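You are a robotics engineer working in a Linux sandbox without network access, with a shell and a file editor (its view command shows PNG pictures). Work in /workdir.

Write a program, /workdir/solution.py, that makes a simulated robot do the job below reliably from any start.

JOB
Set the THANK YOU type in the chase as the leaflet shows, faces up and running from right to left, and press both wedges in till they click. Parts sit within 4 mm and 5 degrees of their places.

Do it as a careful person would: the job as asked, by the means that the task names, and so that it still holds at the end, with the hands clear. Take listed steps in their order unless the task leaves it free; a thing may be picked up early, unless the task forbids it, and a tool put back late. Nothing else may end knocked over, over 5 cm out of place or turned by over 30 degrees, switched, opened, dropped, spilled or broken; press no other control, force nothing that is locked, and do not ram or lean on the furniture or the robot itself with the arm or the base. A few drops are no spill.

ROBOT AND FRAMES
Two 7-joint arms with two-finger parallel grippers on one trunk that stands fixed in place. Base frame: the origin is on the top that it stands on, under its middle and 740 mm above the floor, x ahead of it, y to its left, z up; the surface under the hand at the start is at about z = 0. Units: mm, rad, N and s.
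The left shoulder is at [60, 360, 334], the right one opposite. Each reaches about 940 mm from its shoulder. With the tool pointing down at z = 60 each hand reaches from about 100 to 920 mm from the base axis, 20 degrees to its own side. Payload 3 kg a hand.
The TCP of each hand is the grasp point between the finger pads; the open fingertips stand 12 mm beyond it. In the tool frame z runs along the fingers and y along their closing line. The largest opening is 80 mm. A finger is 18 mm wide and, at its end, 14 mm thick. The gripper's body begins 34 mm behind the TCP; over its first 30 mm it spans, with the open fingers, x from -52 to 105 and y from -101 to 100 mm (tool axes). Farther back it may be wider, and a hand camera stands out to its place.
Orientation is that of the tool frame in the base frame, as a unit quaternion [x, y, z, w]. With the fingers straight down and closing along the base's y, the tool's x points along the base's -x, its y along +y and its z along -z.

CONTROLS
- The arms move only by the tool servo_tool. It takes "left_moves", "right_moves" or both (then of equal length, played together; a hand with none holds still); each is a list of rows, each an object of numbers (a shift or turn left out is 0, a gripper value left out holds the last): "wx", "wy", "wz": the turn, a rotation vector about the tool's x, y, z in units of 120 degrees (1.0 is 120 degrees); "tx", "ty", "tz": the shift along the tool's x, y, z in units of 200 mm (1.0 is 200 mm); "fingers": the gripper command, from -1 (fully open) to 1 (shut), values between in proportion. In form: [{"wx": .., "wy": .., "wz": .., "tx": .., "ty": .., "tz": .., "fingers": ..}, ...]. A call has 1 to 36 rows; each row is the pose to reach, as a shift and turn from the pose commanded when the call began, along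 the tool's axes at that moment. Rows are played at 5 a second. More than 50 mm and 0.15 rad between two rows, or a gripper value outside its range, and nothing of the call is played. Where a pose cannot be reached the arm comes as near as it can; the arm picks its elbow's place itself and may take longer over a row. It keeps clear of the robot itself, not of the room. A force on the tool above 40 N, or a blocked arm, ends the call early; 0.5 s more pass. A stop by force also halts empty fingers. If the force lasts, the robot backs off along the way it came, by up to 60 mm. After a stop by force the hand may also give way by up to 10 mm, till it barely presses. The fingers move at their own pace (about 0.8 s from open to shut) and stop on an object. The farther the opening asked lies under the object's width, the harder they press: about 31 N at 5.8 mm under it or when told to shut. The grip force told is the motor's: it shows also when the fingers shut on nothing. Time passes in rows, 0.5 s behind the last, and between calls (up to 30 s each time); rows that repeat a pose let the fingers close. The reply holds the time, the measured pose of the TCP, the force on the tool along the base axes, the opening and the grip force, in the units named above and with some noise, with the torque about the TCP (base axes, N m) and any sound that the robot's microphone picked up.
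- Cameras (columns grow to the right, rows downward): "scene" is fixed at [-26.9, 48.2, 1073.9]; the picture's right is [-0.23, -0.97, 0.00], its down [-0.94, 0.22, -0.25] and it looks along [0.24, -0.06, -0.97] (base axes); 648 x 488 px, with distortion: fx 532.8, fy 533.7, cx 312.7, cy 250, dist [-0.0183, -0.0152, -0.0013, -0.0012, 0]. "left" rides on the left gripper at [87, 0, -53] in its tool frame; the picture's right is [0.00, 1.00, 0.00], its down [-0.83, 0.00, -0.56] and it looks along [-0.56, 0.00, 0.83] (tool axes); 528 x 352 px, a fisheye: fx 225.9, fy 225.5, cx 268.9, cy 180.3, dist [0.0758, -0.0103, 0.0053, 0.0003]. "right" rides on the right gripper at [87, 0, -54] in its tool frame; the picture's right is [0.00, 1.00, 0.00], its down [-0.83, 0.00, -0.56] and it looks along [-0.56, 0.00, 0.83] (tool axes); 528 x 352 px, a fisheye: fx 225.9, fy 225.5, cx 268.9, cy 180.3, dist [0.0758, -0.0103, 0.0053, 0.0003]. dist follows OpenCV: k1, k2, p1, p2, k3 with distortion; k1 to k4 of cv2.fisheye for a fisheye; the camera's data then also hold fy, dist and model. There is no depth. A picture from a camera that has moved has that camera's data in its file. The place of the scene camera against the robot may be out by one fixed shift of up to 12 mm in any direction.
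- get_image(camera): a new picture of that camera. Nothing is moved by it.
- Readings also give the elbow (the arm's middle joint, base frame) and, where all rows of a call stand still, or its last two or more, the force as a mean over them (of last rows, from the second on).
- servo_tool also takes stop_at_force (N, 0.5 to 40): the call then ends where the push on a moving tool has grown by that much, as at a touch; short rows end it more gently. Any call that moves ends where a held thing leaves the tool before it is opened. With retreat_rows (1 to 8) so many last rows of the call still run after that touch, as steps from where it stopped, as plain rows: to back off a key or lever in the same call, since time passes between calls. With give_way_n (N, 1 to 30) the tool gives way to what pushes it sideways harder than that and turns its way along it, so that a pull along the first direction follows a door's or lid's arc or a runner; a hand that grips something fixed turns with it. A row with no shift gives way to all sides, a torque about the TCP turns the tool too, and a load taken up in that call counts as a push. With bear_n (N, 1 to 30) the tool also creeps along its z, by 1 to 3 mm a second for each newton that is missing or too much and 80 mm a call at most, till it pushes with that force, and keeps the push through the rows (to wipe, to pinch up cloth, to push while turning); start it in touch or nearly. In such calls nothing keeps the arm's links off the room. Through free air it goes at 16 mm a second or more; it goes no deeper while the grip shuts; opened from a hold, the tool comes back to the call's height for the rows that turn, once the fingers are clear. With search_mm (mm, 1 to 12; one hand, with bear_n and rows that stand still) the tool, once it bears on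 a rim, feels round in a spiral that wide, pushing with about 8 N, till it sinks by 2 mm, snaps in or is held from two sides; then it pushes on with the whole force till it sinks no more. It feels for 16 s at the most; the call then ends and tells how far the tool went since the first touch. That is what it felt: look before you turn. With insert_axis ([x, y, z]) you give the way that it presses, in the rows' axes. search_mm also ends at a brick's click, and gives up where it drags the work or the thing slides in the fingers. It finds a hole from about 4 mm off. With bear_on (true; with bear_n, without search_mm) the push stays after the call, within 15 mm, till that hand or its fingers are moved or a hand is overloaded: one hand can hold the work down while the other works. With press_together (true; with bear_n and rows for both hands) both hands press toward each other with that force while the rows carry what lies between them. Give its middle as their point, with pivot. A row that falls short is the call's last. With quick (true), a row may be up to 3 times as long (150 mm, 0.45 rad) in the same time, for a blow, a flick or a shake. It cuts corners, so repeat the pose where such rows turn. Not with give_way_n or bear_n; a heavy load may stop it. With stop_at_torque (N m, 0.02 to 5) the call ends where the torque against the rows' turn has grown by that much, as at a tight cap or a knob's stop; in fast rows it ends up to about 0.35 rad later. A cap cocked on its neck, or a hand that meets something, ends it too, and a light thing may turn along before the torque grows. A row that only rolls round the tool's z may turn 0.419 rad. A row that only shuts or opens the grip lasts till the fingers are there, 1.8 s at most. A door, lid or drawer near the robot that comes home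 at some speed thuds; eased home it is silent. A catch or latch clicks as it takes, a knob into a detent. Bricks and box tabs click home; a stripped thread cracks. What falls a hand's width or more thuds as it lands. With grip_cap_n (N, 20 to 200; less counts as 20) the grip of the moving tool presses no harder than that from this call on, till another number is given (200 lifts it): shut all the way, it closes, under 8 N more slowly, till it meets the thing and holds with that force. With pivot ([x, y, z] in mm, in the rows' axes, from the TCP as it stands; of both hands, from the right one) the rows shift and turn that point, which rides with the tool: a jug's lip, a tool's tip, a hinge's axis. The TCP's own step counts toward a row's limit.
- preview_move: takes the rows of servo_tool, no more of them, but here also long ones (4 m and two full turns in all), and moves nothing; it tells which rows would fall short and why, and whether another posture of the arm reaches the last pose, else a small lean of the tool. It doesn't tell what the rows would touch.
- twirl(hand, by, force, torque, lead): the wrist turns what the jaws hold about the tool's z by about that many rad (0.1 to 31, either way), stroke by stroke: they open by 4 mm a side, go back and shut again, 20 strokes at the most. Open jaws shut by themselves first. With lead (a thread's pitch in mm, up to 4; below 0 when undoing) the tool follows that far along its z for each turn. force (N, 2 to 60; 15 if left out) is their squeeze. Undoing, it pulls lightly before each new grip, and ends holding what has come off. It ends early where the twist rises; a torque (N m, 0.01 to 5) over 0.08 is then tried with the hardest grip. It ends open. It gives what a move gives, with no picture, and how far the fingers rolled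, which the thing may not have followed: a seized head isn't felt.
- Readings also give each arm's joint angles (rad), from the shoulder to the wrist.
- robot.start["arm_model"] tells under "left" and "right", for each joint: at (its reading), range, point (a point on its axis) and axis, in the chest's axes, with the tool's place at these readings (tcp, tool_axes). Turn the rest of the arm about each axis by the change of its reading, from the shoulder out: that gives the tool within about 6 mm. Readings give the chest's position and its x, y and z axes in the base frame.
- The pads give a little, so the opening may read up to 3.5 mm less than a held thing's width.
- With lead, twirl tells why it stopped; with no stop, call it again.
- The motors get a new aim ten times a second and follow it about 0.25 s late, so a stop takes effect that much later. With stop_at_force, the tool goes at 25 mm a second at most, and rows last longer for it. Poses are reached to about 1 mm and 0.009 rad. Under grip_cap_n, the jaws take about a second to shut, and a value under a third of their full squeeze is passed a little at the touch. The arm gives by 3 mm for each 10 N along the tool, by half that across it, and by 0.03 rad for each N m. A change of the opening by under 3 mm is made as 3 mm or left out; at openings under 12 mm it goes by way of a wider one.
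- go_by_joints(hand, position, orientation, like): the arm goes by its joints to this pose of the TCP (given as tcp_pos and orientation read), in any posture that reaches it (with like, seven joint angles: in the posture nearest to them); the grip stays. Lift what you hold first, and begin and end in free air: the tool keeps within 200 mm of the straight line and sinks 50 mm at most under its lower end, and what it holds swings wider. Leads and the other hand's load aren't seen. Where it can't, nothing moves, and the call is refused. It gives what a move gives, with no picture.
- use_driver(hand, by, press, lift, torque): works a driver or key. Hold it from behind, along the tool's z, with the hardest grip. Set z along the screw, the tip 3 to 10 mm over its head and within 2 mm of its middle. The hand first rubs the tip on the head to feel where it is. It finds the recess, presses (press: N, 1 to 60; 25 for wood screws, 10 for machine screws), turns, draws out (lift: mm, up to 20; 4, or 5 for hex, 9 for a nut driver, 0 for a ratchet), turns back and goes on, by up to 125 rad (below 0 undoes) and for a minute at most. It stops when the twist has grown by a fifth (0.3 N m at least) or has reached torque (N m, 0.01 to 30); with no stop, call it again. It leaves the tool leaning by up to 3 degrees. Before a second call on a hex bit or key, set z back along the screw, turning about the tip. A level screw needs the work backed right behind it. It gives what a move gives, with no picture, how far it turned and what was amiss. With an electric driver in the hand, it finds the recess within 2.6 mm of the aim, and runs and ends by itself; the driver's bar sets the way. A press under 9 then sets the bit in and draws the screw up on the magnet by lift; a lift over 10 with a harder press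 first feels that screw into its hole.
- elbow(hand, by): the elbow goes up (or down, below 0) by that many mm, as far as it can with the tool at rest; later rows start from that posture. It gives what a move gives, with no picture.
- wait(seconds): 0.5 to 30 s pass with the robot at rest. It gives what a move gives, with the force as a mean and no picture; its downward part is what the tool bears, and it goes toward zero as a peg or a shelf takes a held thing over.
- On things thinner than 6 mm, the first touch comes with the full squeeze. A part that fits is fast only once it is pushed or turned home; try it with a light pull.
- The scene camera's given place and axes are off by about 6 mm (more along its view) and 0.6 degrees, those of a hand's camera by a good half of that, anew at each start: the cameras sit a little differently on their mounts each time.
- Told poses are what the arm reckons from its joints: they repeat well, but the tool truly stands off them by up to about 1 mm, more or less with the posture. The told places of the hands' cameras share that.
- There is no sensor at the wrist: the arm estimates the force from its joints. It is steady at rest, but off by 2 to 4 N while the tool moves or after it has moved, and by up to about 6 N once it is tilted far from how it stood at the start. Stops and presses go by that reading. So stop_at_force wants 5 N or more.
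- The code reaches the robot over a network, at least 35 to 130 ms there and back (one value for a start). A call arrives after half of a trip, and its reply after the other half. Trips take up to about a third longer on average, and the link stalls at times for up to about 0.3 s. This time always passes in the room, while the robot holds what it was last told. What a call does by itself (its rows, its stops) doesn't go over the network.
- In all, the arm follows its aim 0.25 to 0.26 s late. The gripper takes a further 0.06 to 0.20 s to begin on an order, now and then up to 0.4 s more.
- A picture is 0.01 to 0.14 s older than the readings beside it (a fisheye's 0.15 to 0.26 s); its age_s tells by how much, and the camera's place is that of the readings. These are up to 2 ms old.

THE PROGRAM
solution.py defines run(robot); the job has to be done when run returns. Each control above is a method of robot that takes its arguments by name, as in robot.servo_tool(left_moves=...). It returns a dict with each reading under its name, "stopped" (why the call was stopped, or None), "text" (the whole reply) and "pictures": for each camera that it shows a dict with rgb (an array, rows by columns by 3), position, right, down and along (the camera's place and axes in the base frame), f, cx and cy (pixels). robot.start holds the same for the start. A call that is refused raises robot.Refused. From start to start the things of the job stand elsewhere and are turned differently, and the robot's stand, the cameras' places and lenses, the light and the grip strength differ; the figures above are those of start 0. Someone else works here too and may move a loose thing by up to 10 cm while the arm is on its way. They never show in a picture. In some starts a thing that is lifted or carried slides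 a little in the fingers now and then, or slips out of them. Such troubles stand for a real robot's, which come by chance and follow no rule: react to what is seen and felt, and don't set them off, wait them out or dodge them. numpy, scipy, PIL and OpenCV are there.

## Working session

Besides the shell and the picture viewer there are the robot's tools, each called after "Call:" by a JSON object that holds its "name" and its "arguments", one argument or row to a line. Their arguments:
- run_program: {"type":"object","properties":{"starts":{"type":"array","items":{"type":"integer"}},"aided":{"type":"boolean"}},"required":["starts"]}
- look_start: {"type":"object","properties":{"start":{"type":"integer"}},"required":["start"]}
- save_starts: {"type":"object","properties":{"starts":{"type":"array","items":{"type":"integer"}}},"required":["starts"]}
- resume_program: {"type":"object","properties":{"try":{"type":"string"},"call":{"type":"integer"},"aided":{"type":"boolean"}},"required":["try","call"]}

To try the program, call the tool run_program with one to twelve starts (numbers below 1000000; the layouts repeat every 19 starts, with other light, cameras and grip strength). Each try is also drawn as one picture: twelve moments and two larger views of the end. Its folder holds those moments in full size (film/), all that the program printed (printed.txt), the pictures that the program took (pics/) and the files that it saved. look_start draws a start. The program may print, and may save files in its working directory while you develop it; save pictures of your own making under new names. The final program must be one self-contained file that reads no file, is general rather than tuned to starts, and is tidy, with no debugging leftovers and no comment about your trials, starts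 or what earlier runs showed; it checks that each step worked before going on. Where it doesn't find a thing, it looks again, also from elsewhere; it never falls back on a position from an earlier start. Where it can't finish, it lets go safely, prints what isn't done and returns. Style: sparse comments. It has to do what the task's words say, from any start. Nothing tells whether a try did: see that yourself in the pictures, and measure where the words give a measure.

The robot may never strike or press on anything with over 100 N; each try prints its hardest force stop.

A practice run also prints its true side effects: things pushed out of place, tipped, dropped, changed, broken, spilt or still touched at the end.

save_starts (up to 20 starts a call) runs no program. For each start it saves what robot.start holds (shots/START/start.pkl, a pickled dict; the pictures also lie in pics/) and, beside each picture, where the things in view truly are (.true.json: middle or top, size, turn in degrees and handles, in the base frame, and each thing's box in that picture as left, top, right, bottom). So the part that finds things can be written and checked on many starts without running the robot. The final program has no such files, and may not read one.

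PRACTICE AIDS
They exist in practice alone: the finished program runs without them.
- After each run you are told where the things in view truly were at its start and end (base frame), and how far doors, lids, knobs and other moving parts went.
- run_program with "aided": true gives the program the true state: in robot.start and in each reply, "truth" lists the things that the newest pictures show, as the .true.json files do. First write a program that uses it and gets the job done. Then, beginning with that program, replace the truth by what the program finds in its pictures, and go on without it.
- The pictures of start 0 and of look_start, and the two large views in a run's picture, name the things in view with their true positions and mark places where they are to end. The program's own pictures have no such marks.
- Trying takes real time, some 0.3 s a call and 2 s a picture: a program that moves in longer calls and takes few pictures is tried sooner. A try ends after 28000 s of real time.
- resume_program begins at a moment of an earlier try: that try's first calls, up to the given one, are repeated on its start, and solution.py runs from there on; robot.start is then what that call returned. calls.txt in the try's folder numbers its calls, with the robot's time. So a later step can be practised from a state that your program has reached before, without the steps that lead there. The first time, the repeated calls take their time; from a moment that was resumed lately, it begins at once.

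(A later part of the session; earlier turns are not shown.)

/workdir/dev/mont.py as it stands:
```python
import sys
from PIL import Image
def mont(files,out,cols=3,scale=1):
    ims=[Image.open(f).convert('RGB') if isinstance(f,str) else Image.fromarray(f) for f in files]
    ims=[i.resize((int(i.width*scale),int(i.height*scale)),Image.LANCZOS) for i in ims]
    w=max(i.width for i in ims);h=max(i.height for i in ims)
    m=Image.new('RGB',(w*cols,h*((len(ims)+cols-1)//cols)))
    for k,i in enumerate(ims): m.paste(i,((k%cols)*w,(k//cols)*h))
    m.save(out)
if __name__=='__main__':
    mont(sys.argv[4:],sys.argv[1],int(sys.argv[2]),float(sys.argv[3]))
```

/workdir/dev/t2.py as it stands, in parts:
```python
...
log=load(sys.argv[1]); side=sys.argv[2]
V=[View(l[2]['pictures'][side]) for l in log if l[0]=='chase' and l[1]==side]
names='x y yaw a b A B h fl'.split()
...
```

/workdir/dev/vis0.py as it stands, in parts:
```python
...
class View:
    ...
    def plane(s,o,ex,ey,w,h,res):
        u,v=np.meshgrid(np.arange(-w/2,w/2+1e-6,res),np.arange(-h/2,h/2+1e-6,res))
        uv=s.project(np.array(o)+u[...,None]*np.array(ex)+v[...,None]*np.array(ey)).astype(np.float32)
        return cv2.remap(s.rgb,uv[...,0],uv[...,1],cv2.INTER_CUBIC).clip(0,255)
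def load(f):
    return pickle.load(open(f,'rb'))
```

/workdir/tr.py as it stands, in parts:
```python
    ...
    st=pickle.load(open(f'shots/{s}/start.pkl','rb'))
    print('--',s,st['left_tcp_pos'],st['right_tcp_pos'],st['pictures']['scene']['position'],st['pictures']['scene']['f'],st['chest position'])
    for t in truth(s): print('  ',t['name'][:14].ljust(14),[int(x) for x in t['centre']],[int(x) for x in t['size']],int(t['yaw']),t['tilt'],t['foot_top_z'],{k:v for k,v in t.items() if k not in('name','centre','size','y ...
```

View /workdir/pics/a.png

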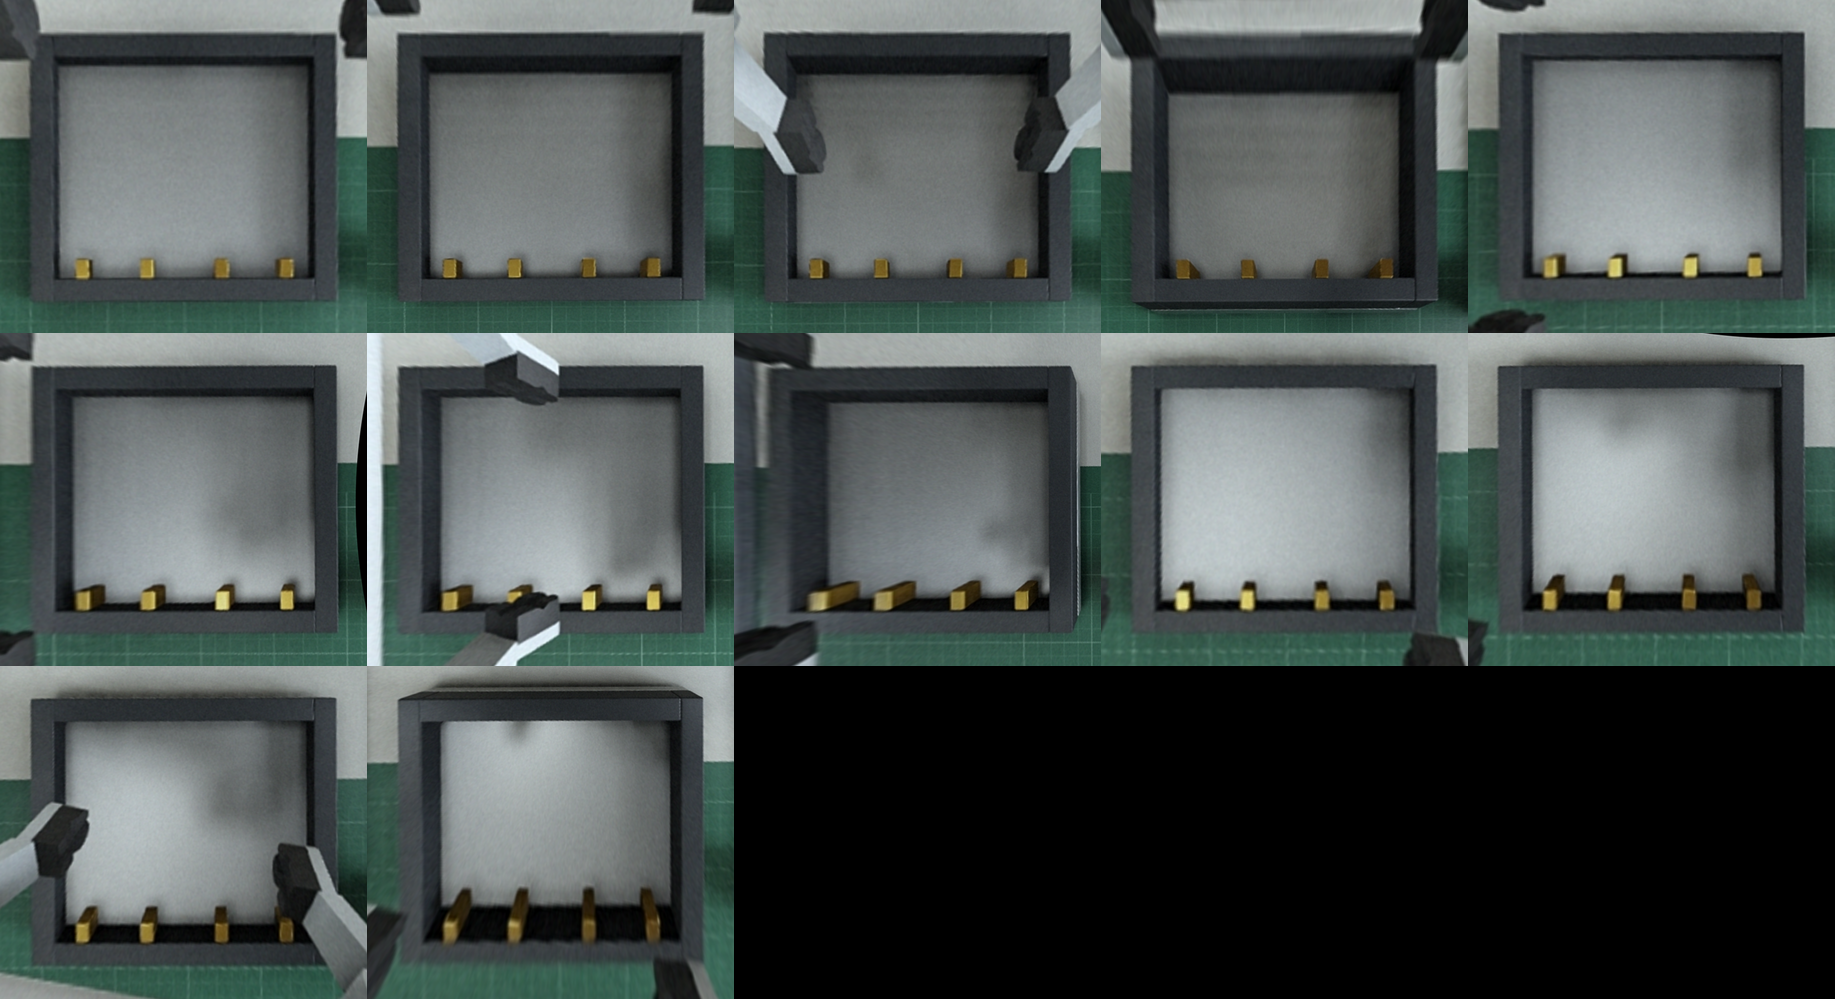

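```bash
cd /workdir; cat > dev/t3.py <<'E'
import sys; sys.path.insert(0,'dev')
from vis0 import *
from mont import mont
log=load('runs/005_start8/log.pkl')
ims=[]
for l in log[:4]:
    v=View(l[2]['pictures']['left']); p=np.array(l[4]['right_tcp_pos'])
    im=v.plane(p+[0,0,80],[-1,0,0],[0,0,-1],260,220,1/3).astype(np.uint8).copy()
    for x in range(-120,121,20):
        cv2.line(im,(int((x+130)*3),0),(int((x+130)*3),660),(255,255,0) if x else (255,0,0),1); cv2.putText(im,str(x),(int((x+130)*3)+2,650),0,.4,(255,0,0))
    for z in range(-20,181,20):
        cv2.line(im,(0,int((190-z)*3)),(780,int((190-z)*3)),(255,255,0) if z else (255,0,0),1); cv2.putText(im,str(-z),(0,int((190-z)*3)),0,.4,(255,0,0))
    ims.append(im)
mont(ims,'pics/a.png',2,1)
E
python3 dev/t3.py
```

```text
(no output)
```

View /workdir/pics/a.png

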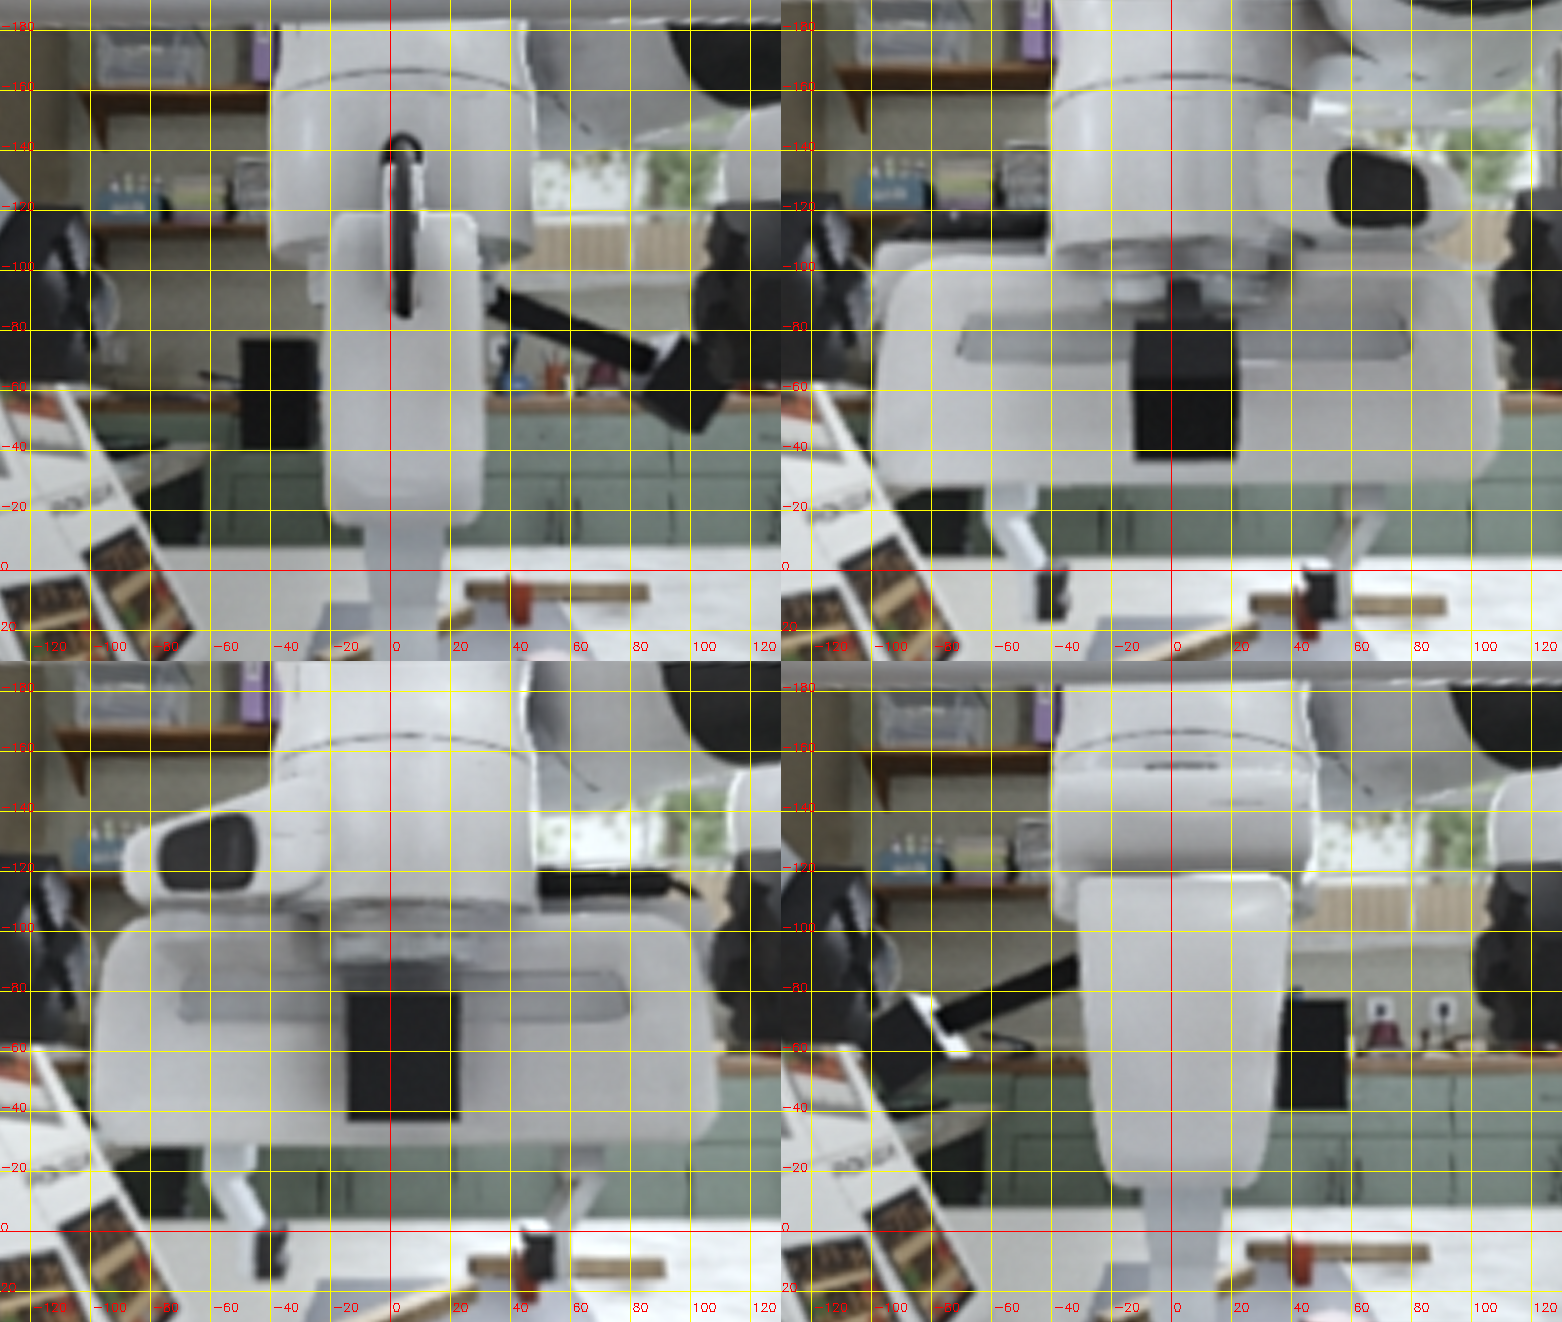

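```bash
cd /workdir && cat > dev/p0_head.py <<'E'
"""Sets the THANK YOU type in the chase and locks it with the two wedges."""
import time
from itertools import product

import cv2
import numpy as np
from scipy import ndimage
from scipy.spatial import ConvexHull
from scipy.spatial.transform import Rotation

X, Y, Z = np.eye(3)


class Setback(Exception):
    """A step did not work; it may be tried again."""


# ---------------------------------------------------------------- geometry

def turn(axis, degrees):
    return Rotation.from_rotvec(np.radians(degrees) * np.asarray(axis, float)).as_matrix()


def unit(v):
    return v / np.maximum(np.linalg.norm(v, axis=-1, keepdims=True), 1e-9)


def angle_between(a, b):
    return np.degrees(np.arccos(np.clip(unit(a) @ unit(b), -1, 1)))


class Pose:
    def __init__(self, p=(0, 0, 0), R=np.eye(3)):
        self.p, self.R = np.array(p, float), np.array(R, float)

    def __matmul__(self, other):
        return Pose(self(other.p), self.R @ other.R)

    def __call__(self, points):
        return np.asarray(points, float) @ self.R.T + self.p

    def __add__(self, shift):
        return Pose(self.p + shift, self.R)

    def inv(self):
        return Pose(-self.p @ self.R, self.R.T)

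    def nudged(self, d):
        """Shifted by d[:3] (mm) and turned about its own origin by d[3:] (degrees), in outer axes."""
        return Pose(self.p + d[:3], turn(d[3:], 1) @ self.R)

    def offset_from(self, other):
        return np.r_[self.p - other.p, Rotation.from_matrix(self.R @ other.R.T).as_rotvec(degrees=True)]


def pointing_down(p, yaw=0, lean=0):
    """A tool pose; a positive lean raises the hand's camera."""
    return Pose(p, turn(Z, yaw) @ np.diag([-1.0, 1, -1]) @ turn(Y, lean))


def box(low, high, frame=Pose()):
    low, high = np.array(low, float), np.array(high, float)
    return frame @ Pose((low + high) / 2), np.abs(high - low) / 2


def box_gap(points, boxes):
    """The distance of each point from the nearest of the boxes, negative inside."""
    gap = np.full(points.shape[:-1], 1e3)
    for pose, half in boxes:
        d = np.abs((points - pose.p) @ pose.R) - half
        gap = np.minimum(gap, np.linalg.norm(np.maximum(d, 0), axis=-1) + np.minimum(d.max(-1), 0))
    return gap


def box_skin(a_box, spacing):
    pose, half = a_box
    ticks = [np.linspace(-h, h, int(np.ceil(2 * h / spacing)) + 1) for h in half]
    grid = np.stack(np.meshgrid(*ticks), -1).reshape(-1, 3)
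    return pose(grid[(np.abs(grid) > half - 1e-6).any(1)])

E
cat > dev/p1_arm.py <<'E'

# ---------------------------------------------------------------- arms

TIP = 12.0
HAND = [box((-21, -102, -110), (21, 102, -34)), box((-52, -16, -82), (-21, 16, -43)),
        box((76, -16, -84), (107, 16, -46)), box((21, -6, -98), (76, 6, -66)),
        box((-44, -44, -200), (44, 44, -107))]
HAND_SKIN = np.vstack([box_skin(b, 16) for b in HAND])
POST = [box((-70, -50, 0), (65, 50, 135)), box((-50, -28, 0), (15, 28, 1200))]


def finger_boxes(opening):
    h = opening / 2
    return [box((-x, s * (h + y0), z0), (x, s * (h + y1), z1)) for s in (-1, 1)
            for x, y0, y1, z0, z1 in ((9, 0, 14, -6, TIP), (10, 3, 21, -16, -6), (11, 6, 27, -34, -16))]


def finger_skin(opening):
    return np.vstack([box_skin(b, 5) for b in finger_boxes(opening)])


class Arm:
    def __init__(self, robot, side):
        self.robot, self.side = robot, side
        start = robot.start
        model = start['arm_model'][side]
        chest = Pose(start['chest position'], np.array(start['chest axes']).T)
        self.rest, self.range = np.array(model['at']), np.array(model['range'])
        self.points, self.axes = chest(model['point']), unit(np.array(model['axis']) @ chest.R.T)
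        tool_axes = Rotation.from_matrix(np.array(model['tool_axes']).T).as_matrix()
        self.rest_tool = chest @ Pose(model['tcp'], tool_axes)
        self.cross = np.array([np.cross(np.eye(3), a) for a in self.axes])
        self.shoulder = self.points[0]
        self.outward = np.sign(self.shoulder[1])
        self.mount = np.zeros(6)
        self.mount_covariance = np.diag(np.square([3, 3, 7, 0.5, 0.5, 0.5]))
        self.obstacles = list
        self.sounds = []
        self.rng = np.random.default_rng(0)
        self.read(start)
        self.aim = self.pose

    def read(self, reply):
        self.reply = reply
        self.pose = Pose(reply[self.side + '_tcp_pos'],
                         Rotation.from_quat(reply[self.side + '_orientation']).as_matrix())
        self.q = np.array(reply[self.side + '_joint angles'])
        self.opening = reply[self.side + '_gripper_width']
        self.force = np.array(reply[self.side + '_wrist_force'])

    def forward(self, q):
        """For each row of joint angles: the tool's place and axes, and each joint's point and axis."""
        q = np.atleast_2d(q) - self.rest
        sin, cos = np.sin(q)[..., None, None], np.cos(q)[..., None, None]
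        R, t = np.tile(np.eye(3), (len(q), 1, 1)), np.zeros((len(q), 3))
        points, axes = [], []
        for j, K in enumerate(self.cross):
            points.append(R @ self.points[j] + t)
            axes.append(R @ self.axes[j])
            R = R @ (np.eye(3) + sin[:, j] * K + (1 - cos[:, j]) * (K @ K))
            t = points[-1] - R @ self.points[j]
        return R @ self.rest_tool.p + t, R @ self.rest_tool.R, np.stack(points, 1), np.stack(axes, 1)

    def inverse(self, pose, q, rounds=30):
        for _ in range(rounds):
            p, R, points, axes = self.forward(q)
            error = np.hstack([(pose.p - p) / 300, Rotation.from_matrix(pose.R @ R.transpose(0, 2, 1)).as_rotvec()])
            J = np.concatenate([np.cross(axes, p[:, None] - points) / 300, axes], 2)
            step = (J @ np.linalg.solve(J.transpose(0, 2, 1) @ J + 5e-4 * np.eye(6), error[..., None]))[..., 0]
            step /= np.maximum(1, np.abs(step).max(1) / 0.5)[:, None]
            q = np.clip(q + step, self.range[:, 0] + 0.04, self.range[:, 1] - 0.04)
        return q, np.linalg.norm(error, axis=1) < 2e-3

    def links(self, q):
        """Balls that cover the arm from the shoulder to the wrist: their middles and radii."""
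        p, R, P, A = self.forward(q)
        forearm = A[:, 4] * np.sign(np.sum(A[:, 4] * (P[:, 4] - P[:, 3]), 1))[:, None]
        balls = [(P[:, 1] + s * A[:, 1], 62) for s in (-65, 65)]
        balls += [(P[:, 1] + s * (P[:, 2] - P[:, 1]), 62) for s in (0.3, 0.55, 0.8)]
        balls += [(P[:, 3] + s * A[:, 3], 62) for s in (-55, 55)]
        balls += [(P[:, 4] - s * forearm, 60) for s in (300, 230, 160, 90)]
        balls += [(P[:, 4] + s * A[:, 5], 55) for s in (-70, 0, 70)]
        balls += [(p - 215 * R[:, :, 2], 58)]
        return np.stack([b[0] for b in balls], 1), np.array([b[1] for b in balls])

    def room(self, q):
        """The least gap of arm and hand to the surroundings and to the arm's own upper part."""
        q = np.atleast_2d(q)
        p, R, _, _ = self.forward(q)
        balls, radii = self.links(q)
        hand = HAND_SKIN[::3] @ R.transpose(0, 2, 1) + p[:, None]
        things = self.obstacles()
        gap = np.minimum((box_gap(balls[:, 2:], things) - radii[2:]).min(1), box_gap(hand, things).min(1))
        own = np.linalg.norm(hand[:, :, None] - balls[:, None, :5], axis=-1) - radii[:5]
        column = np.hypot(*(hand - self.shoulder).transpose(2, 0, 1)[:2]) - 72 + np.maximum(hand[..., 2] - 350, 0)
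        wrist = np.hypot(*(balls[:, -4:] - self.shoulder).transpose(2, 0, 1)[:2]) - 62 - radii[-4:]
        return np.min([gap, own.min((1, 2)), column.min(1), wrist.min(1)], 0)

    def postures(self, poses, near=None):
        """Joint angles for the first pose from which the others follow smoothly, best first, and their costs."""
        near = self.q if near is None else near
        low, high = self.range.T
        bearing = np.arctan2(*(poses[0].p - self.shoulder)[1::-1]) * self.axes[0, 2]
        usual = np.array([[bearing - q3, 0.2, q3, 2.4, q5, 0.4, q7] for q3, q5, q7 in
                          product((-0.8, 0, 0.8), (-2.4, -1.2, 0, 1.2, 2.4), (-2.8, -0.8, 1.2))])
        seeds = np.vstack([near, usual, near + self.rng.normal(0, 0.5, (14, 7)), self.rng.uniform(low, high, (20, 7))])
        q, ok = self.inverse(poses[0], np.clip(seeds, low, high))
        track = [q[ok]]
        for pose in poses[1:]:
            if not len(track[0]):
                break
            q, ok = self.inverse(pose, track[-1], 8)
            ok &= np.abs(q - track[-1]).max(1) < 0.9
            track = [t[ok] for t in track + [q]]
        q = track[0]
        if not len(q):
            return q, np.zeros(0)
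        margin = np.min([np.minimum(t - low, high - t).min(1) for t in track], 0)
        room = np.min([self.room(t) for t in (track[0], track[-1])], 0)
        cost = (30 * np.maximum(0.35 - margin, 0) ** 2 + 0.05 * np.maximum(20 - room, 0) + 0.4 * np.abs(q[:, 2])
                + 0.4 * np.abs(q[:, 4]) + 0.15 * np.abs(q - near).sum(1))
        order = [i for i in np.argsort(cost) if room[i] > 2]
        return q[order], cost[order]

    def way_is_free(self, q0, q1):
        path = np.linspace(q0, q1, int(np.abs(q1 - q0).max() / 0.08) + 3)
        p, R, _, _ = self.forward(path)
        low = (np.vstack([HAND_SKIN[::3], TIP * Z]) @ R.transpose(0, 2, 1) + p[:, None])[..., 2].min(1)
        room = self.room(path)
        return (room.min() > min(15, room[0] - 3, room[-1] - 3) and low.min() > min(75, low[0] - 5, low[-1] - 5)
                and R[:, 2, 2].max() < max(0, R[0, 2, 2], R[-1, 2, 2]) + 0.01)

    def raised(self, q, height):
        p, R, _, _ = self.forward(q)
        up, ok = self.inverse(Pose(p[0] + height * Z, R[0]), q[None], 12)
        return up[0] if ok[0] else q

    def routes(self, goal):
        yield [goal]
        for height in (50, 130):
            yield [self.raised(self.q, height), self.raised(goal, height), goal]
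        for _ in range(40):
            via = (self.q + goal) / 2 + self.rng.normal(0, [0.3, 0.3, 0.3, 0.4, 0.5, 0.4, 0.3])
            via = np.clip(via, self.range[:, 0] + 0.15, self.range[:, 1] - 0.15)
            yield [via, goal]
            yield [self.raised(self.q, 70), via, self.raised(goal, 70), goal]

    def swing(self, q, pose=None):
        if pose is None:
            p, R, _, _ = self.forward(q)
            pose = Pose(p[0], R[0])
        self.read(self.robot.go_by_joints(hand=self.side, position=pose.p.tolist(), like=q.tolist(),
                                          orientation=Rotation.from_matrix(pose.R).as_quat().tolist()))
        self.aim = self.pose if self.reply['stopped'] else pose
        if self.reply['stopped']:
            raise Setback(self.reply['stopped'])

    def go(self, pose, then=()):
        """Travels through free air to a pose, in a posture that also suits the poses that follow."""
        refusals = 0
        for goal in self.postures([pose, *then])[0][:8]:
            for route in self.routes(goal):
                stops = [self.q, *route]
                if not all(self.way_is_free(a, b) for a, b in zip(stops, stops[1:])):
                    continue
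                legs = [q for a, b in zip(stops, stops[1:]) if np.abs(b - a).max() > 1e-3
                        for q in np.linspace(a, b, int(np.abs(b - a)[:6].max() / 1.3) + 2)[1:]]
                try:
                    for q in legs[:-1]:
                        self.swing(q)
                    return self.swing(goal, pose)
                except self.robot.Refused as refusal:
                    print('refused', refusal)  # DEBUG
                    refusals += 1
                    break
            if refusals > 3:
                break
        raise Setback('no free way for the %s arm' % self.side)

    def rows(self, poses, step=40, hold=0):
        rows, last = [], self.aim
        for pose in poses:
            d = pose.offset_from(last)
            count = int(max(np.linalg.norm(d[:3]) / step, np.linalg.norm(d[3:]) / 7) + 1)
            for i in range(1, count + 1):
                rel = self.aim.inv() @ last.nudged(d * i / count)
                values = np.r_[rel.p / 200, Rotation.from_matrix(rel.R).as_rotvec(degrees=True) / 120]
                rows.append(dict(zip(('tx', 'ty', 'tz', 'wx', 'wy', 'wz'), values.tolist())))
            last = pose
        return rows + rows[-1:] * hold

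    def move(self, *poses, step=40, hold=0, opening=None, **options):
        """Straight moves through the poses; returns whether they ran to their end."""
        rows = self.rows(poses, step, hold)
        if opening is not None:
            rows = [dict(row, fingers=float(np.clip(1 - opening / 40, -1, 1))) for row in rows]
        self.read(self.robot.servo_tool(**{self.side + '_moves': rows}, **options))
        stopped = self.reply['stopped']
        self.aim = self.pose if stopped else poses[-1]
        return not stopped

    def grip(self, opening):
        self.move(self.aim, opening=opening)

E
cat > dev/x1.py <<'E'

import pickle
np.set_printoptions(precision=2, suppress=True, linewidth=200)
def find(robot, name, k=0):
    return [t for t in robot.start['truth'] if t['name'].startswith(name)][k]
def run(robot):
    L, R = Arm(robot, 'left'), Arm(robot, 'right')
    lf = find(robot, 'type leaflet')
    fr = Pose(np.array(lf['centre']) * [1, 1, 0], turn(Z, lf['yaw'] + 90))
    obs = POST + [box((0, -210, 0), (60, 210, 297), fr @ Pose((-96, 0, 0), turn(Y, 27))), box((-2000, -2000, -100), (2000, 2000, 8))]
    L.obstacles = R.obstacles = lambda: obs
    log = []
    def snap(a, tag):
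        time.sleep(0.4)
        rep = robot.get_image(camera=a.side)
        log.append((tag, a.side, rep, L.reply, R.reply))
    for a in (L, R): a.move(Pose([400, a.pose.p[1], 330], a.pose.R))
    L.go(pointing_down([380, 350, 250]))
    c = np.array([340, -70, 0.])
    for a, yaws in ((L, (0, -90, -170)), (R, (0, 90, 170))):
        if a is L: R.go(pointing_down([380, -500, 250]))
        for yaw in yaws:
            a.go(pointing_down(c + [0, 0, 100], yaw, 10)); snap(a, 'chase')
        if a is L: L.go(pointing_down([380, 350, 250]))
    P = pointing_down([360, -70, 60], 90)
    R.go(P + 30 * Z)
    def show(t): print(t, R.pose.offset_from(R.aim), R.q, R.force)
    for i in range(4):
        R.move(P); show('down'); R.move(P + 30 * Z); show('up  ')
    for i in range(4):
        R.move(P, step=5, hold=1); show('slow'); R.move(P + 30 * Z)
    for i in range(4):
        R.move(P + [3, 3, 0], P, step=10); show('side'); R.move(P + 30 * Z)
    R.move(P)
    for i in range(3):
        R.move(P); show('stay')
    R.move(P, hold=8); show('long')
    for i in range(8):
        R.move(P + [0, 0.3 * i, 0]); show('creep')
    R.move(P + 60 * Z)
    for name, a, o, width, dz, dyaw in (('spacer', R, L, 18, 8, 90), ('locking', R, L, 30, 6, 0), ('letter t', L, R, 40, 11, 90)):
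        t = find(robot, name)
        yaw = t['yaw'] + 90 + dyaw
        yaw = min((yaw + k * 180 for k in range(-2, 3)), key=lambda y: abs(y + a.outward * 45))
        G = pointing_down([*t['centre'][:2], t['foot_top_z'][1] - dz + TIP], yaw)
        o.go(pointing_down([380, o.outward * 400, 250]))
        a.go(G + 60 * Z, [G]); a.grip(width + 16); snap(a, 'pre' + name)
        a.move(G); show('at'); snap(a, 'at' + name)
        a.grip(0); print(a.opening, a.reply[a.side + '_grasp_force'], a.reply['time']); snap(a, 'shut' + name)
        a.move(G + 60 * Z); print(a.opening); snap(a, 'up' + name)
        H = pointing_down([380, 40 * a.outward, 200], 0)
        a.go(H)
        try:
            o.go(pointing_down([380, 60 * o.outward, 240], -90 * o.outward, -56))
        except Setback as e: print(e)
        snap(o, 'side' + name)
        o.move(o.aim + [0, o.outward * 110, 0])
        a.go(pointing_down([380, 40 * a.outward, 200], -90 * a.outward))
        o.move(o.aim + [0, -o.outward * 45, -40]); print(o.reply['stopped'], o.pose.p)
        snap(o, 'side' + name)
        o.move(o.aim + [0, o.outward * 100, 0])
        o.go(pointing_down([380, o.outward * 400, 250]))
        a.go(G + 60 * Z, [G]); a.move(G + 0.5 * Z); a.grip(width + 16); a.move(G + 60 * Z)
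    pickle.dump(log, open('log.pkl', 'wb'))
E
cat dev/p0_head.py dev/p1_arm.py dev/x1.py > solution.py
cat > dev/t4.py <<'E'
import sys,pickle; sys.path.insert(0,'.')
from solution import *
class Rb: start=pickle.load(open('shots/0/start.pkl','rb'))
a=Arm(Rb,'left'); a.obstacles=lambda:POST
print(a.forward(np.array([0.183, 0.147, 0.222, 2.784, -0.152, 0.216, 0.548]))[0], len(HAND_SKIN))
t=time.time()
for p,y in (([340,-70,30],-90),([184,378,25],0),([184,378,25],180),([182,465,25],200),([221,277,25],90)):
  q,c=a.postures([pointing_down(p,y)+60*Z,pointing_down(p,y)]); print(q[:2],c[:2],time.time()-t)
print(pointing_down([380, -60, 240], 90, -56).R)
E
python3 dev/t4.py
```

```text
[[400.41 199.05  70.31]] 556
[[ 1.    0.33 -0.    2.35  0.    0.46 -0.58]
 [ 0.94  0.34  0.05  2.35 -0.04  0.46 -0.55]] [0.43 0.45] 0.033504486083984375
[] [] 0.04993724822998047
[] [] 0.06508660316467285
[] [] 0.08231210708618164
[] [] 0.09756779670715332
[[-0.   -1.    0.  ]
 [-0.56  0.    0.83]
 [-0.83  0.   -0.56]]
```

```bash
cd /workdir && sed -i 's/\[380, 60 \* o.outward, 240\]/[380, 80 * o.outward, 190]/; s/-o.outward \* 45, -40\]/-o.outward * 55, 0]/; s/o.move(o.aim + \[0, o.outward \* 110, 0\])/o.move(o.aim + [0, o.outward * 40, 0])/; s/o.move(o.aim + \[0, -o.outward \* 55, 0\])/o.move(o.aim + [0, -o.outward * 85, 0])/' dev/x1.py; cat dev/p0_head.py dev/p1_arm.py dev/x1.py > solution.py
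```

```text
(no output)
```

Call:
{"name": "run_program", "arguments": {
  "starts": [4],
  "aided": true
}}

```text
start 4: the program crashed; ended at 120 s after 98 calls; force stops 0; side effects: forme wedge0 is still touched; picture: runs/007_start4/film.png
truly, at the start (base frame, mm): letter t block middle [350.0, 244.0, 20.0], turned -90.0 degrees; letter h block middle [448.0, 111.0, 20.0], turned -151.0 degrees; letter a block middle [467.0, 355.0, 17.0], turned 138.0 degrees; letter n block middle [426.0, 178.0, 20.0], turned -90.0 degrees; letter k block middle [174.0, 123.0, 12.0], turned 62.0 degrees; spacer bar middle [425.0, -333.0, 16.0], turned -101.0 degrees; heart ornament middle [350.0, 178.0, 20.0], turned -90.0 degrees; letter y block middle [441.0, 255.0, 20.0], turned -169.0 degrees; letter o block middle [350.0, 112.0, 20.0], turned -90.0 degrees; letter u block middle [174.0, 208.0, 12.0], turned 92.0 degrees; flower ornament middle [274.0, 178.0, 20.0], turned -90.0 degrees; spacer bar middle [350.0, -383.0, 16.0], turned -98.0 degrees; locking wedge middle [275.0, -224.0, 16.0], turned 59.0 degrees; locking wedge middle [259.0, -310.0, 16.0], turned -156.0 degrees; type leaflet middle [591.0, -157.0, 133.0], turned -88.0 degrees; type chase middle [340.0, -70.0, 10.0], turned -90.0 degrees
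truly, at the end (base frame, mm): letter t block middle [350.0, 244.0, 20.0], turned -90.0 degrees; letter h block middle [448.0, 111.0, 20.0], turned -151.0 degrees; letter a block middle [467.0, 355.0, 17.0], turned 138.0 degrees; letter n block middle [426.0, 178.0, 20.0], turned -90.0 degrees; letter k block middle [174.0, 123.0, 12.0], turned 62.0 degrees; spacer bar middle [425.0, -333.0, 16.0], turned -101.0 degrees; heart ornament middle [350.0, 178.0, 20.0], turned -90.0 degrees; letter y block middle [441.0, 255.0, 20.0], turned -169.0 degrees; letter o block middle [350.0, 112.0, 20.0], turned -90.0 degrees; letter u block middle [174.0, 208.0, 12.0], turned 92.0 degrees; flower ornament middle [274.0, 178.0, 20.0], turned -90.0 degrees; spacer bar middle [350.0, -383.0, 16.0], turned -98.0 degrees; locking wedge middle [376.0, -77.0, 108.0], turned -52.0 degrees; locking wedge middle [259.0, -310.0, 16.0], turned -156.0 degrees; type chase middle [340.0, -70.0, 10.0], turned -90.0 degrees; type leaflet middle [591.0, -157.0, 133.0], turned -88.0 degrees
  2.65 -0.02  0.24 -0.79] [1.5 0.1 0. ]
side [0.   0.1  0.   0.08 0.08 0.  ] [ 0.72  0.25  0.04  2.65 -0.03  0.24 -0.78] [1.7 0.3 0.3]
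side [-0.4  -0.4  -0.3   0.    0.16  0.  ] [ 0.72  0.25  0.04  2.65 -0.04  0.24 -0.78] [ 0.2  0.  -1.3]
side [ 0.   -0.4  -0.2   0.08  0.08  0.  ] [ 0.7   0.25  0.05  2.65 -0.04  0.24 -0.77] [ 0.5 -0.1 -1.2]
stay [-0.1  -0.2   0.    0.    0.16  0.  ] [ 0.7   0.25  0.06  2.65 -0.05  0.24 -0.77] [-0.1 -0.7  0.1]
stay [ 0.   -0.2   0.    0.    0.16  0.  ] [ 0.7   0.25  0.06  2.65 -0.05  0.24 -0.77] [ 0.  -0.7  0. ]
stay [ 0.   -0.2   0.    0.    0.16  0.  ] [ 0.7   0.25  0.06  2.65 -0.05  0.24 -0.77] [ 0.1 -0.7  0. ]
long [ 0.   -0.2   0.    0.    0.16  0.  ] [ 0.7   0.25  0.06  2.65 -0.05  0.24 -0.77] [ 0.1 -0.7 -0.1]
creep [ 0.   -0.2   0.    0.    0.16  0.  ] [ 0.7   0.25  0.06  2.65 -0.05  0.24 -0.77] [ 0.  -0.9  0. ]
creep [ 0.   -0.5   0.    0.    0.16  0.  ] [ 0.7   0.25  0.06  2.65 -0.05  0.24 -0.77] [ 0.1 -0.7  0.1]
creep [0.2  0.   0.   0.   0.16 0.08] [ 0.7   0.25  0.06  2.65 -0.05  0.24 -0.76] [ 0.4 -0.2 -1.1]
creep [ 0.3  -0.4   0.2   0.    0.16  0.  ] [ 0.7   0.25  0.06  2.65 -0.05  0.24 -0.77] [ 0.3  0.  -1.1]
creep [0.3  0.3  0.   0.   0.16 0.  ] [ 0.7   0.25  0.06  2.65 -0.05  0.24 -0.76] [-0.3  0.5 -0.9]
creep [ 0.2  -0.1  -0.1   0.    0.16  0.  ] [ 0.7   0.25  0.06  2.65 -0.05  0.24 -0.76] [-0.3  0.5 -0.8]
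creep [ 0.2  -0.4  -0.1   0.    0.16  0.  ] [ 0.7   0.25  0.06  2.65 -0.05  0.24 -0.76] [-0.2  0.4 -0.6]
creep [ 0.2  -0.6  -0.1   0.    0.16  0.  ] [ 0.7   0.25  0.06  2.65 -0.05  0.24 -0.76] [ 0.1  0.6 -0.9]
at [-0.4   0.1  -0.1  -0.09 -0.07  0.13] [ 0.08  0.3  -0.01  2.78 -0.01  0.06 -1.3 ] [-0.8  0.6 -0.1]
17.0 42.2 75.6
17.0
None [379.8  35.8 189.8]
at [-0.1  -0.1   0.   -0.11  0.03  0.15] [ 0.7   0.36 -0.32  2.65 -2.5  -0.18 -2.83] [ 0.  -0.1 -1.2]
28.8 41.9 115.0
28.8
refused it found no way there; nothing moved
refused it found no way there; nothing moved
refused it found no way there; nothing moved
refused it found no way there; nothing moved
Traceback (most recent call last):
  File "solution.py", line 336, in run
    a.go(H)
    ~~~~^^^
  File "solution.py", line 258, in go
    raise Setback('no free way for the %s arm' % self.side)
<run_path>.Setback: no free way for the right arm
```

```bash
cd /workdir; d=$(ls -d runs/*|tail -1); cat $d/printed.txt
```

```text
down [ 0.5  -0.2  -0.6  -0.08 -0.24  0.  ] [ 0.71  0.25  0.04  2.65 -0.07  0.24 -0.75] [ 1.8  0.1 -0.7]
up   [-0.3  -0.3  -0.4  -0.08 -0.24  0.  ] [ 0.69  0.15  0.07  2.67 -0.04  0.32 -0.77] [ 2.3  0.3 -1.2]
down [ 0.    0.4  -0.1  -0.08 -0.24  0.  ] [ 0.74  0.25  0.02  2.65 -0.04  0.24 -0.77] [-0.3  0.4 -0.8]
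up   [ 0.    0.2   0.2  -0.08 -0.24  0.  ] [ 0.73  0.15  0.04  2.67 -0.03  0.32 -0.78] [-1.1 -0.2 -1.9]
down [ 0.2   0.4  -0.1  -0.08 -0.24  0.  ] [ 0.73  0.25  0.03  2.65 -0.05  0.24 -0.77] [-0.4  0.  -0.7]
up   [ 0.1  -0.3   0.5   0.08  0.08  0.  ] [ 0.71  0.15  0.05  2.67 -0.02  0.33 -0.79] [ 0.6  0.2 -1.4]
down [ 0.5  -0.4   0.2   0.    0.16  0.  ] [ 0.72  0.25  0.04  2.65 -0.04  0.24 -0.78] [-0.2 -1.9  0.7]
up   [-0.3  -0.3  -0.5   0.    0.16  0.08] [ 0.7   0.15  0.06  2.67 -0.02  0.33 -0.79] [ 0.4  0.  -0.6]
slow [ 0.4  -0.5   0.2   0.    0.16  0.  ] [ 0.71  0.25  0.05  2.65 -0.04  0.24 -0.78] [ 0.5  0.1 -0.1]
slow [0.1  0.   0.2  0.   0.16 0.  ] [ 0.7   0.25  0.06  2.65 -0.05  0.24 -0.77] [ 1.  -0.6  0.4]
slow [ 0.2   0.   -0.4   0.    0.16  0.08] [ 0.69  0.25  0.06  2.65 -0.06  0.24 -0.76] [ 0.6 -0.2 -0.4]
slow [-0.1  -0.3  -0.1   0.    0.16  0.  ] [ 0.74  0.25  0.02  2.65 -0.02  0.24 -0.79] [ 0.  -0.6  2. ]
side [-0.2   0.   -0.5   0.    0.16  0.  ] [ 0.73  0.25  0.03  2.65 -0.02  0.24 -0.79] [1.5 0.1 0. ]
side [0.   0.1  0.   0.08 0.08 0.  ] [ 0.72  0.25  0.04  2.65 -0.03  0.24 -0.78] [1.7 0.3 0.3]
side [-0.4  -0.4  -0.3   0.    0.16  0.  ] [ 0.72  0.25  0.04  2.65 -0.04  0.24 -0.78] [ 0.2  0.  -1.3]
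side [ 0.   -0.4  -0.2   0.08  0.08  0.  ] [ 0.7   0.25  0.05  2.65 -0.04  0.24 -0.77] [ 0.5 -0.1 -1.2]
stay [-0.1  -0.2   0.    0.    0.16  0.  ] [ 0.7   0.25  0.06  2.65 -0.05  0.24 -0.77] [-0.1 -0.7  0.1]
stay [ 0.   -0.2   0.    0.    0.16  0.  ] [ 0.7   0.25  0.06  2.65 -0.05  0.24 -0.77] [ 0.  -0.7  0. ]
stay [ 0.   -0.2   0.    0.    0.16  0.  ] [ 0.7   0.25  0.06  2.65 -0.05  0.24 -0.77] [ 0.1 -0.7  0. ]
long [ 0.   -0.2   0.    0.    0.16  0.  ] [ 0.7   0.25  0.06  2.65 -0.05  0.24 -0.77] [ 0.1 -0.7 -0.1]
creep [ 0.   -0.2   0.    0.    0.16  0.  ] [ 0.7   0.25  0.06  2.65 -0.05  0.24 -0.77] [ 0.  -0.9  0. ]
creep [ 0.   -0.5   0.    0.    0.16  0.  ] [ 0.7   0.25  0.06  2.65 -0.05  0.24 -0.77] [ 0.1 -0.7  0.1]
creep [0.2  0.   0.   0.   0.16 0.08] [ 0.7   0.25  0.06  2.65 -0.05  0.24 -0.76] [ 0.4 -0.2 -1.1]
creep [ 0.3  -0.4   0.2   0.    0.16  0.  ] [ 0.7   0.25  0.06  2.65 -0.05  0.24 -0.77] [ 0.3  0.  -1.1]
creep [0.3  0.3  0.   0.   0.16 0.  ] [ 0.7   0.25  0.06  2.65 -0.05  0.24 -0.76] [-0.3  0.5 -0.9]
creep [ 0.2  -0.1  -0.1   0.    0.16  0.  ] [ 0.7   0.25  0.06  2.65 -0.05  0.24 -0.76] [-0.3  0.5 -0.8]
creep [ 0.2  -0.4  -0.1   0.    0.16  0.  ] [ 0.7   0.25  0.06  2.65 -0.05  0.24 -0.76] [-0.2  0.4 -0.6]
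creep [ 0.2  -0.6  -0.1   0.    0.16  0.  ] [ 0.7   0.25  0.06  2.65 -0.05  0.24 -0.76] [ 0.1  0.6 -0.9]
at [-0.4   0.1  -0.1  -0.09 -0.07  0.13] [ 0.08  0.3  -0.01  2.78 -0.01  0.06 -1.3 ] [-0.8  0.6 -0.1]
17.0 42.2 75.6
17.0
None [379.8  35.8 189.8]
at [-0.1  -0.1   0.   -0.11  0.03  0.15] [ 0.7   0.36 -0.32  2.65 -2.5  -0.18 -2.83] [ 0.  -0.1 -1.2]
28.8 41.9 115.0
28.8
refused it found no way there; nothing moved
refused it found no way there; nothing moved
refused it found no way there; nothing moved
refused it found no way there; nothing moved
Traceback (most recent call last):
  File "solution.py", line 336, in run
    a.go(H)
    ~~~~^^^
  File "solution.py", line 258, in go
    raise Setback('no free way for the %s arm' % self.side)
<run_path>.Setback: no free way for the right arm
```

```bash
cd /workdir; tail -12 runs/007_start4/calls.txt; ls runs/007_start4/pics | tr '\n' ' '; python3 - <<'E'
s=open('dev/p1_arm.py').read()
s=s.replace("""                    for q in legs[:-1]:
                        self.swing(q)
                    return self.swing(goal, pose)
""","""                    for q in legs:
                        self.swing(q, pose if q is legs[-1] else None)
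                    return
""").replace("print('refused', refusal)","print('refused', refusal, self.q, q, self.pose.p, self.forward(q)[0], self.forward(q)[1][0, :, 2])")
open('dev/p1_arm.py','w').write(s)
E
cat dev/p0_head.py dev/p1_arm.py dev/x1.py > solution.py
```

```text
83 107.0 s go_by_joints
84 109.0 s go_by_joints
85 111.0 s go_by_joints
86 112.0 s servo_tool
87 112.5 s get_image
88 113.4 s servo_tool
89 113.9 s get_image
90 115.0 s servo_tool
91 115.5 s get_image
92 116.5 s servo_tool
93 117.0 s get_image
94 119.8 s go_by_joints
000_left.json 000_left.png 000_right.json 000_right.png 000_scene.json 000_scene.png 007_left.json 007_left.png 010_left.json 010_left.png 012_left.json 012_left.png 016_right.json 016_right.png 019_right.json 019_right.png 021_right.json 021_right.png 073_right.json 073_right.png 075_right.json 075_right.png 077_right.json 077_right.png 079_right.json 079_right.png 085_left.json 085_left.png 090_left.json 090_left.png 106_right.json 106_right.png 108_right.json 108_right.png 111_right.json 111_right.png 113_right.json 113_right.png 
```

Call:
{"name": "run_program", "arguments": {
  "starts": [4],
  "aided": true
}}

```text
start 4: the program crashed; ended at 120 s after 98 calls; force stops 0; side effects: forme wedge0 is still touched; picture: runs/008_start4/film.png
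truly, at the start (base frame, mm): letter t block middle [350.0, 244.0, 20.0], turned -90.0 degrees; letter h block middle [448.0, 111.0, 20.0], turned -151.0 degrees; letter a block middle [467.0, 355.0, 17.0], turned 138.0 degrees; letter n block middle [426.0, 178.0, 20.0], turned -90.0 degrees; letter k block middle [174.0, 123.0, 12.0], turned 62.0 degrees; spacer bar middle [425.0, -333.0, 16.0], turned -101.0 degrees; heart ornament middle [350.0, 178.0, 20.0], turned -90.0 degrees; letter y block middle [441.0, 255.0, 20.0], turned -169.0 degrees; letter o block middle [350.0, 112.0, 20.0], turned -90.0 degrees; letter u block middle [174.0, 208.0, 12.0], turned 92.0 degrees; flower ornament middle [274.0, 178.0, 20.0], turned -90.0 degrees; spacer bar middle [350.0, -383.0, 16.0], turned -98.0 degrees; locking wedge middle [275.0, -224.0, 16.0], turned 59.0 degrees; locking wedge middle [259.0, -310.0, 16.0], turned -156.0 degrees; type leaflet middle [591.0, -157.0, 133.0], turned -88.0 degrees; type chase middle [340.0, -70.0, 10.0], turned -90.0 degrees
truly, at the end (base frame, mm): letter t block middle [350.0, 244.0, 20.0], turned -90.0 degrees; letter h block middle [448.0, 111.0, 20.0], turned -151.0 degrees; letter a block middle [467.0, 355.0, 17.0], turned 138.0 degrees; letter n block middle [426.0, 178.0, 20.0], turned -90.0 degrees; letter k block middle [174.0, 123.0, 12.0], turned 62.0 degrees; spacer bar middle [425.0, -333.0, 16.0], turned -101.0 degrees; heart ornament middle [350.0, 178.0, 20.0], turned -90.0 degrees; letter y block middle [441.0, 255.0, 20.0], turned -169.0 degrees; letter o block middle [350.0, 112.0, 20.0], turned -90.0 degrees; letter u block middle [174.0, 208.0, 12.0], turned 92.0 degrees; flower ornament middle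 [274.0, 178.0, 20.0], turned -90.0 degrees; spacer bar middle [350.0, -383.0, 16.0], turned -98.0 degrees; locking wedge middle [376.0, -76.0, 109.0], turned -52.0 degrees; locking wedge middle [259.0, -310.0, 16.0], turned -156.0 degrees; type chase middle [340.0, -70.0, 10.0], turned -90.0 degrees; type leaflet middle [591.0, -157.0, 133.0], turned -88.0 degrees
  0.24 -0.76] [ 0.3 -0.9  0.8]
long [ 0.   -0.2  -0.1   0.16 -0.    0.08] [ 0.69  0.25  0.07  2.65 -0.06  0.24 -0.76] [ 0.2 -0.7  1.1]
creep [ 0.   -0.2  -0.1   0.16 -0.    0.08] [ 0.69  0.25  0.07  2.65 -0.06  0.24 -0.76] [ 0.2 -0.9  0.8]
creep [ 0.   -0.5  -0.1   0.16 -0.    0.08] [ 0.69  0.25  0.07  2.65 -0.06  0.24 -0.76] [ 0.4 -0.6  0.8]
creep [ 0.    0.3   0.    0.16 -0.    0.08] [ 0.69  0.25  0.07  2.65 -0.06  0.24 -0.76] [ 1.2 -0.9  0.7]
creep [ 0.   -0.1   0.    0.16 -0.    0.08] [ 0.69  0.25  0.07  2.65 -0.06  0.24 -0.76] [ 1.3 -0.7  0.8]
creep [ 0.   -0.4   0.    0.16 -0.    0.08] [ 0.69  0.25  0.07  2.65 -0.06  0.24 -0.76] [ 1.4 -0.9  0.7]
creep [ 0.   -0.7   0.    0.16 -0.    0.08] [ 0.69  0.25  0.07  2.65 -0.06  0.24 -0.76] [ 1.5 -0.7  0.6]
creep [ 0.4   0.2   0.1   0.16 -0.    0.08] [ 0.69  0.25  0.07  2.65 -0.06  0.24 -0.76] [ 0.7 -1.5 -0.1]
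creep [ 0.4  -0.2   0.    0.16 -0.    0.08] [ 0.69  0.25  0.07  2.65 -0.06  0.24 -0.76] [ 0.3 -1.6 -0.3]
at [ 0.1   0.4  -0.3   0.09  0.07  0.13] [ 0.07  0.3   0.    2.78  0.01  0.06 -1.32] [-0.7 -1.4  0.5]
17.0 41.8 74.7
17.0
None [380.   34.7 190. ]
at [ 0.3   0.   -0.3  -0.14 -0.08  0.26] [ 0.73  0.36 -0.36  2.67 -2.42 -0.18 -2.93] [ 0.9 -0.1 -1.4]
28.8 42.6 115.3
28.8
refused it found no way there; nothing moved [ 1.02  0.12 -0.47  2.62 -1.79 -0.01 -1.46] [ 0.93  0.02 -0.26  2.58 -0.9   0.33 -0.34] [371.4 -78.1 121.8] [[431.84 -52.28 173.87]] [ 0.41 -0.01 -0.91]
refused it found no way there; nothing moved [ 1.02  0.12 -0.47  2.62 -1.79 -0.01 -1.46] [ 0.91  0.02 -0.24  2.58 -0.9   0.33 -0.34] [371.4 -78.1 121.8] [[432.27 -52.33 174.32]] [ 0.41 -0.01 -0.91]
refused it found no way there; nothing moved [ 1.02  0.12 -0.47  2.62 -1.79 -0.01 -1.46] [ 0.9   0.02 -0.23  2.58 -0.9   0.33 -0.34] [371.4 -78.1 121.8] [[432.24 -52.29 174.31]] [ 0.41 -0.01 -0.91]
refused it found no way there; nothing moved [ 1.02  0.12 -0.47  2.62 -1.79 -0.01 -1.46] [ 0.9   0.02 -0.23  2.58 -0.89  0.33 -0.34] [371.4 -78.1 121.8] [[432.23 -52.28 174.3 ]] [ 0.41 -0.01 -0.91]
Traceback (most recent call last):
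  File "solution.py", line 336, in run
    a.go(H)
    ~~~~^^^
  File "solution.py", line 258, in go
    raise Setback('no free way for the %s arm' % self.side)
<run_path>.Setback: no free way for the right arm
```

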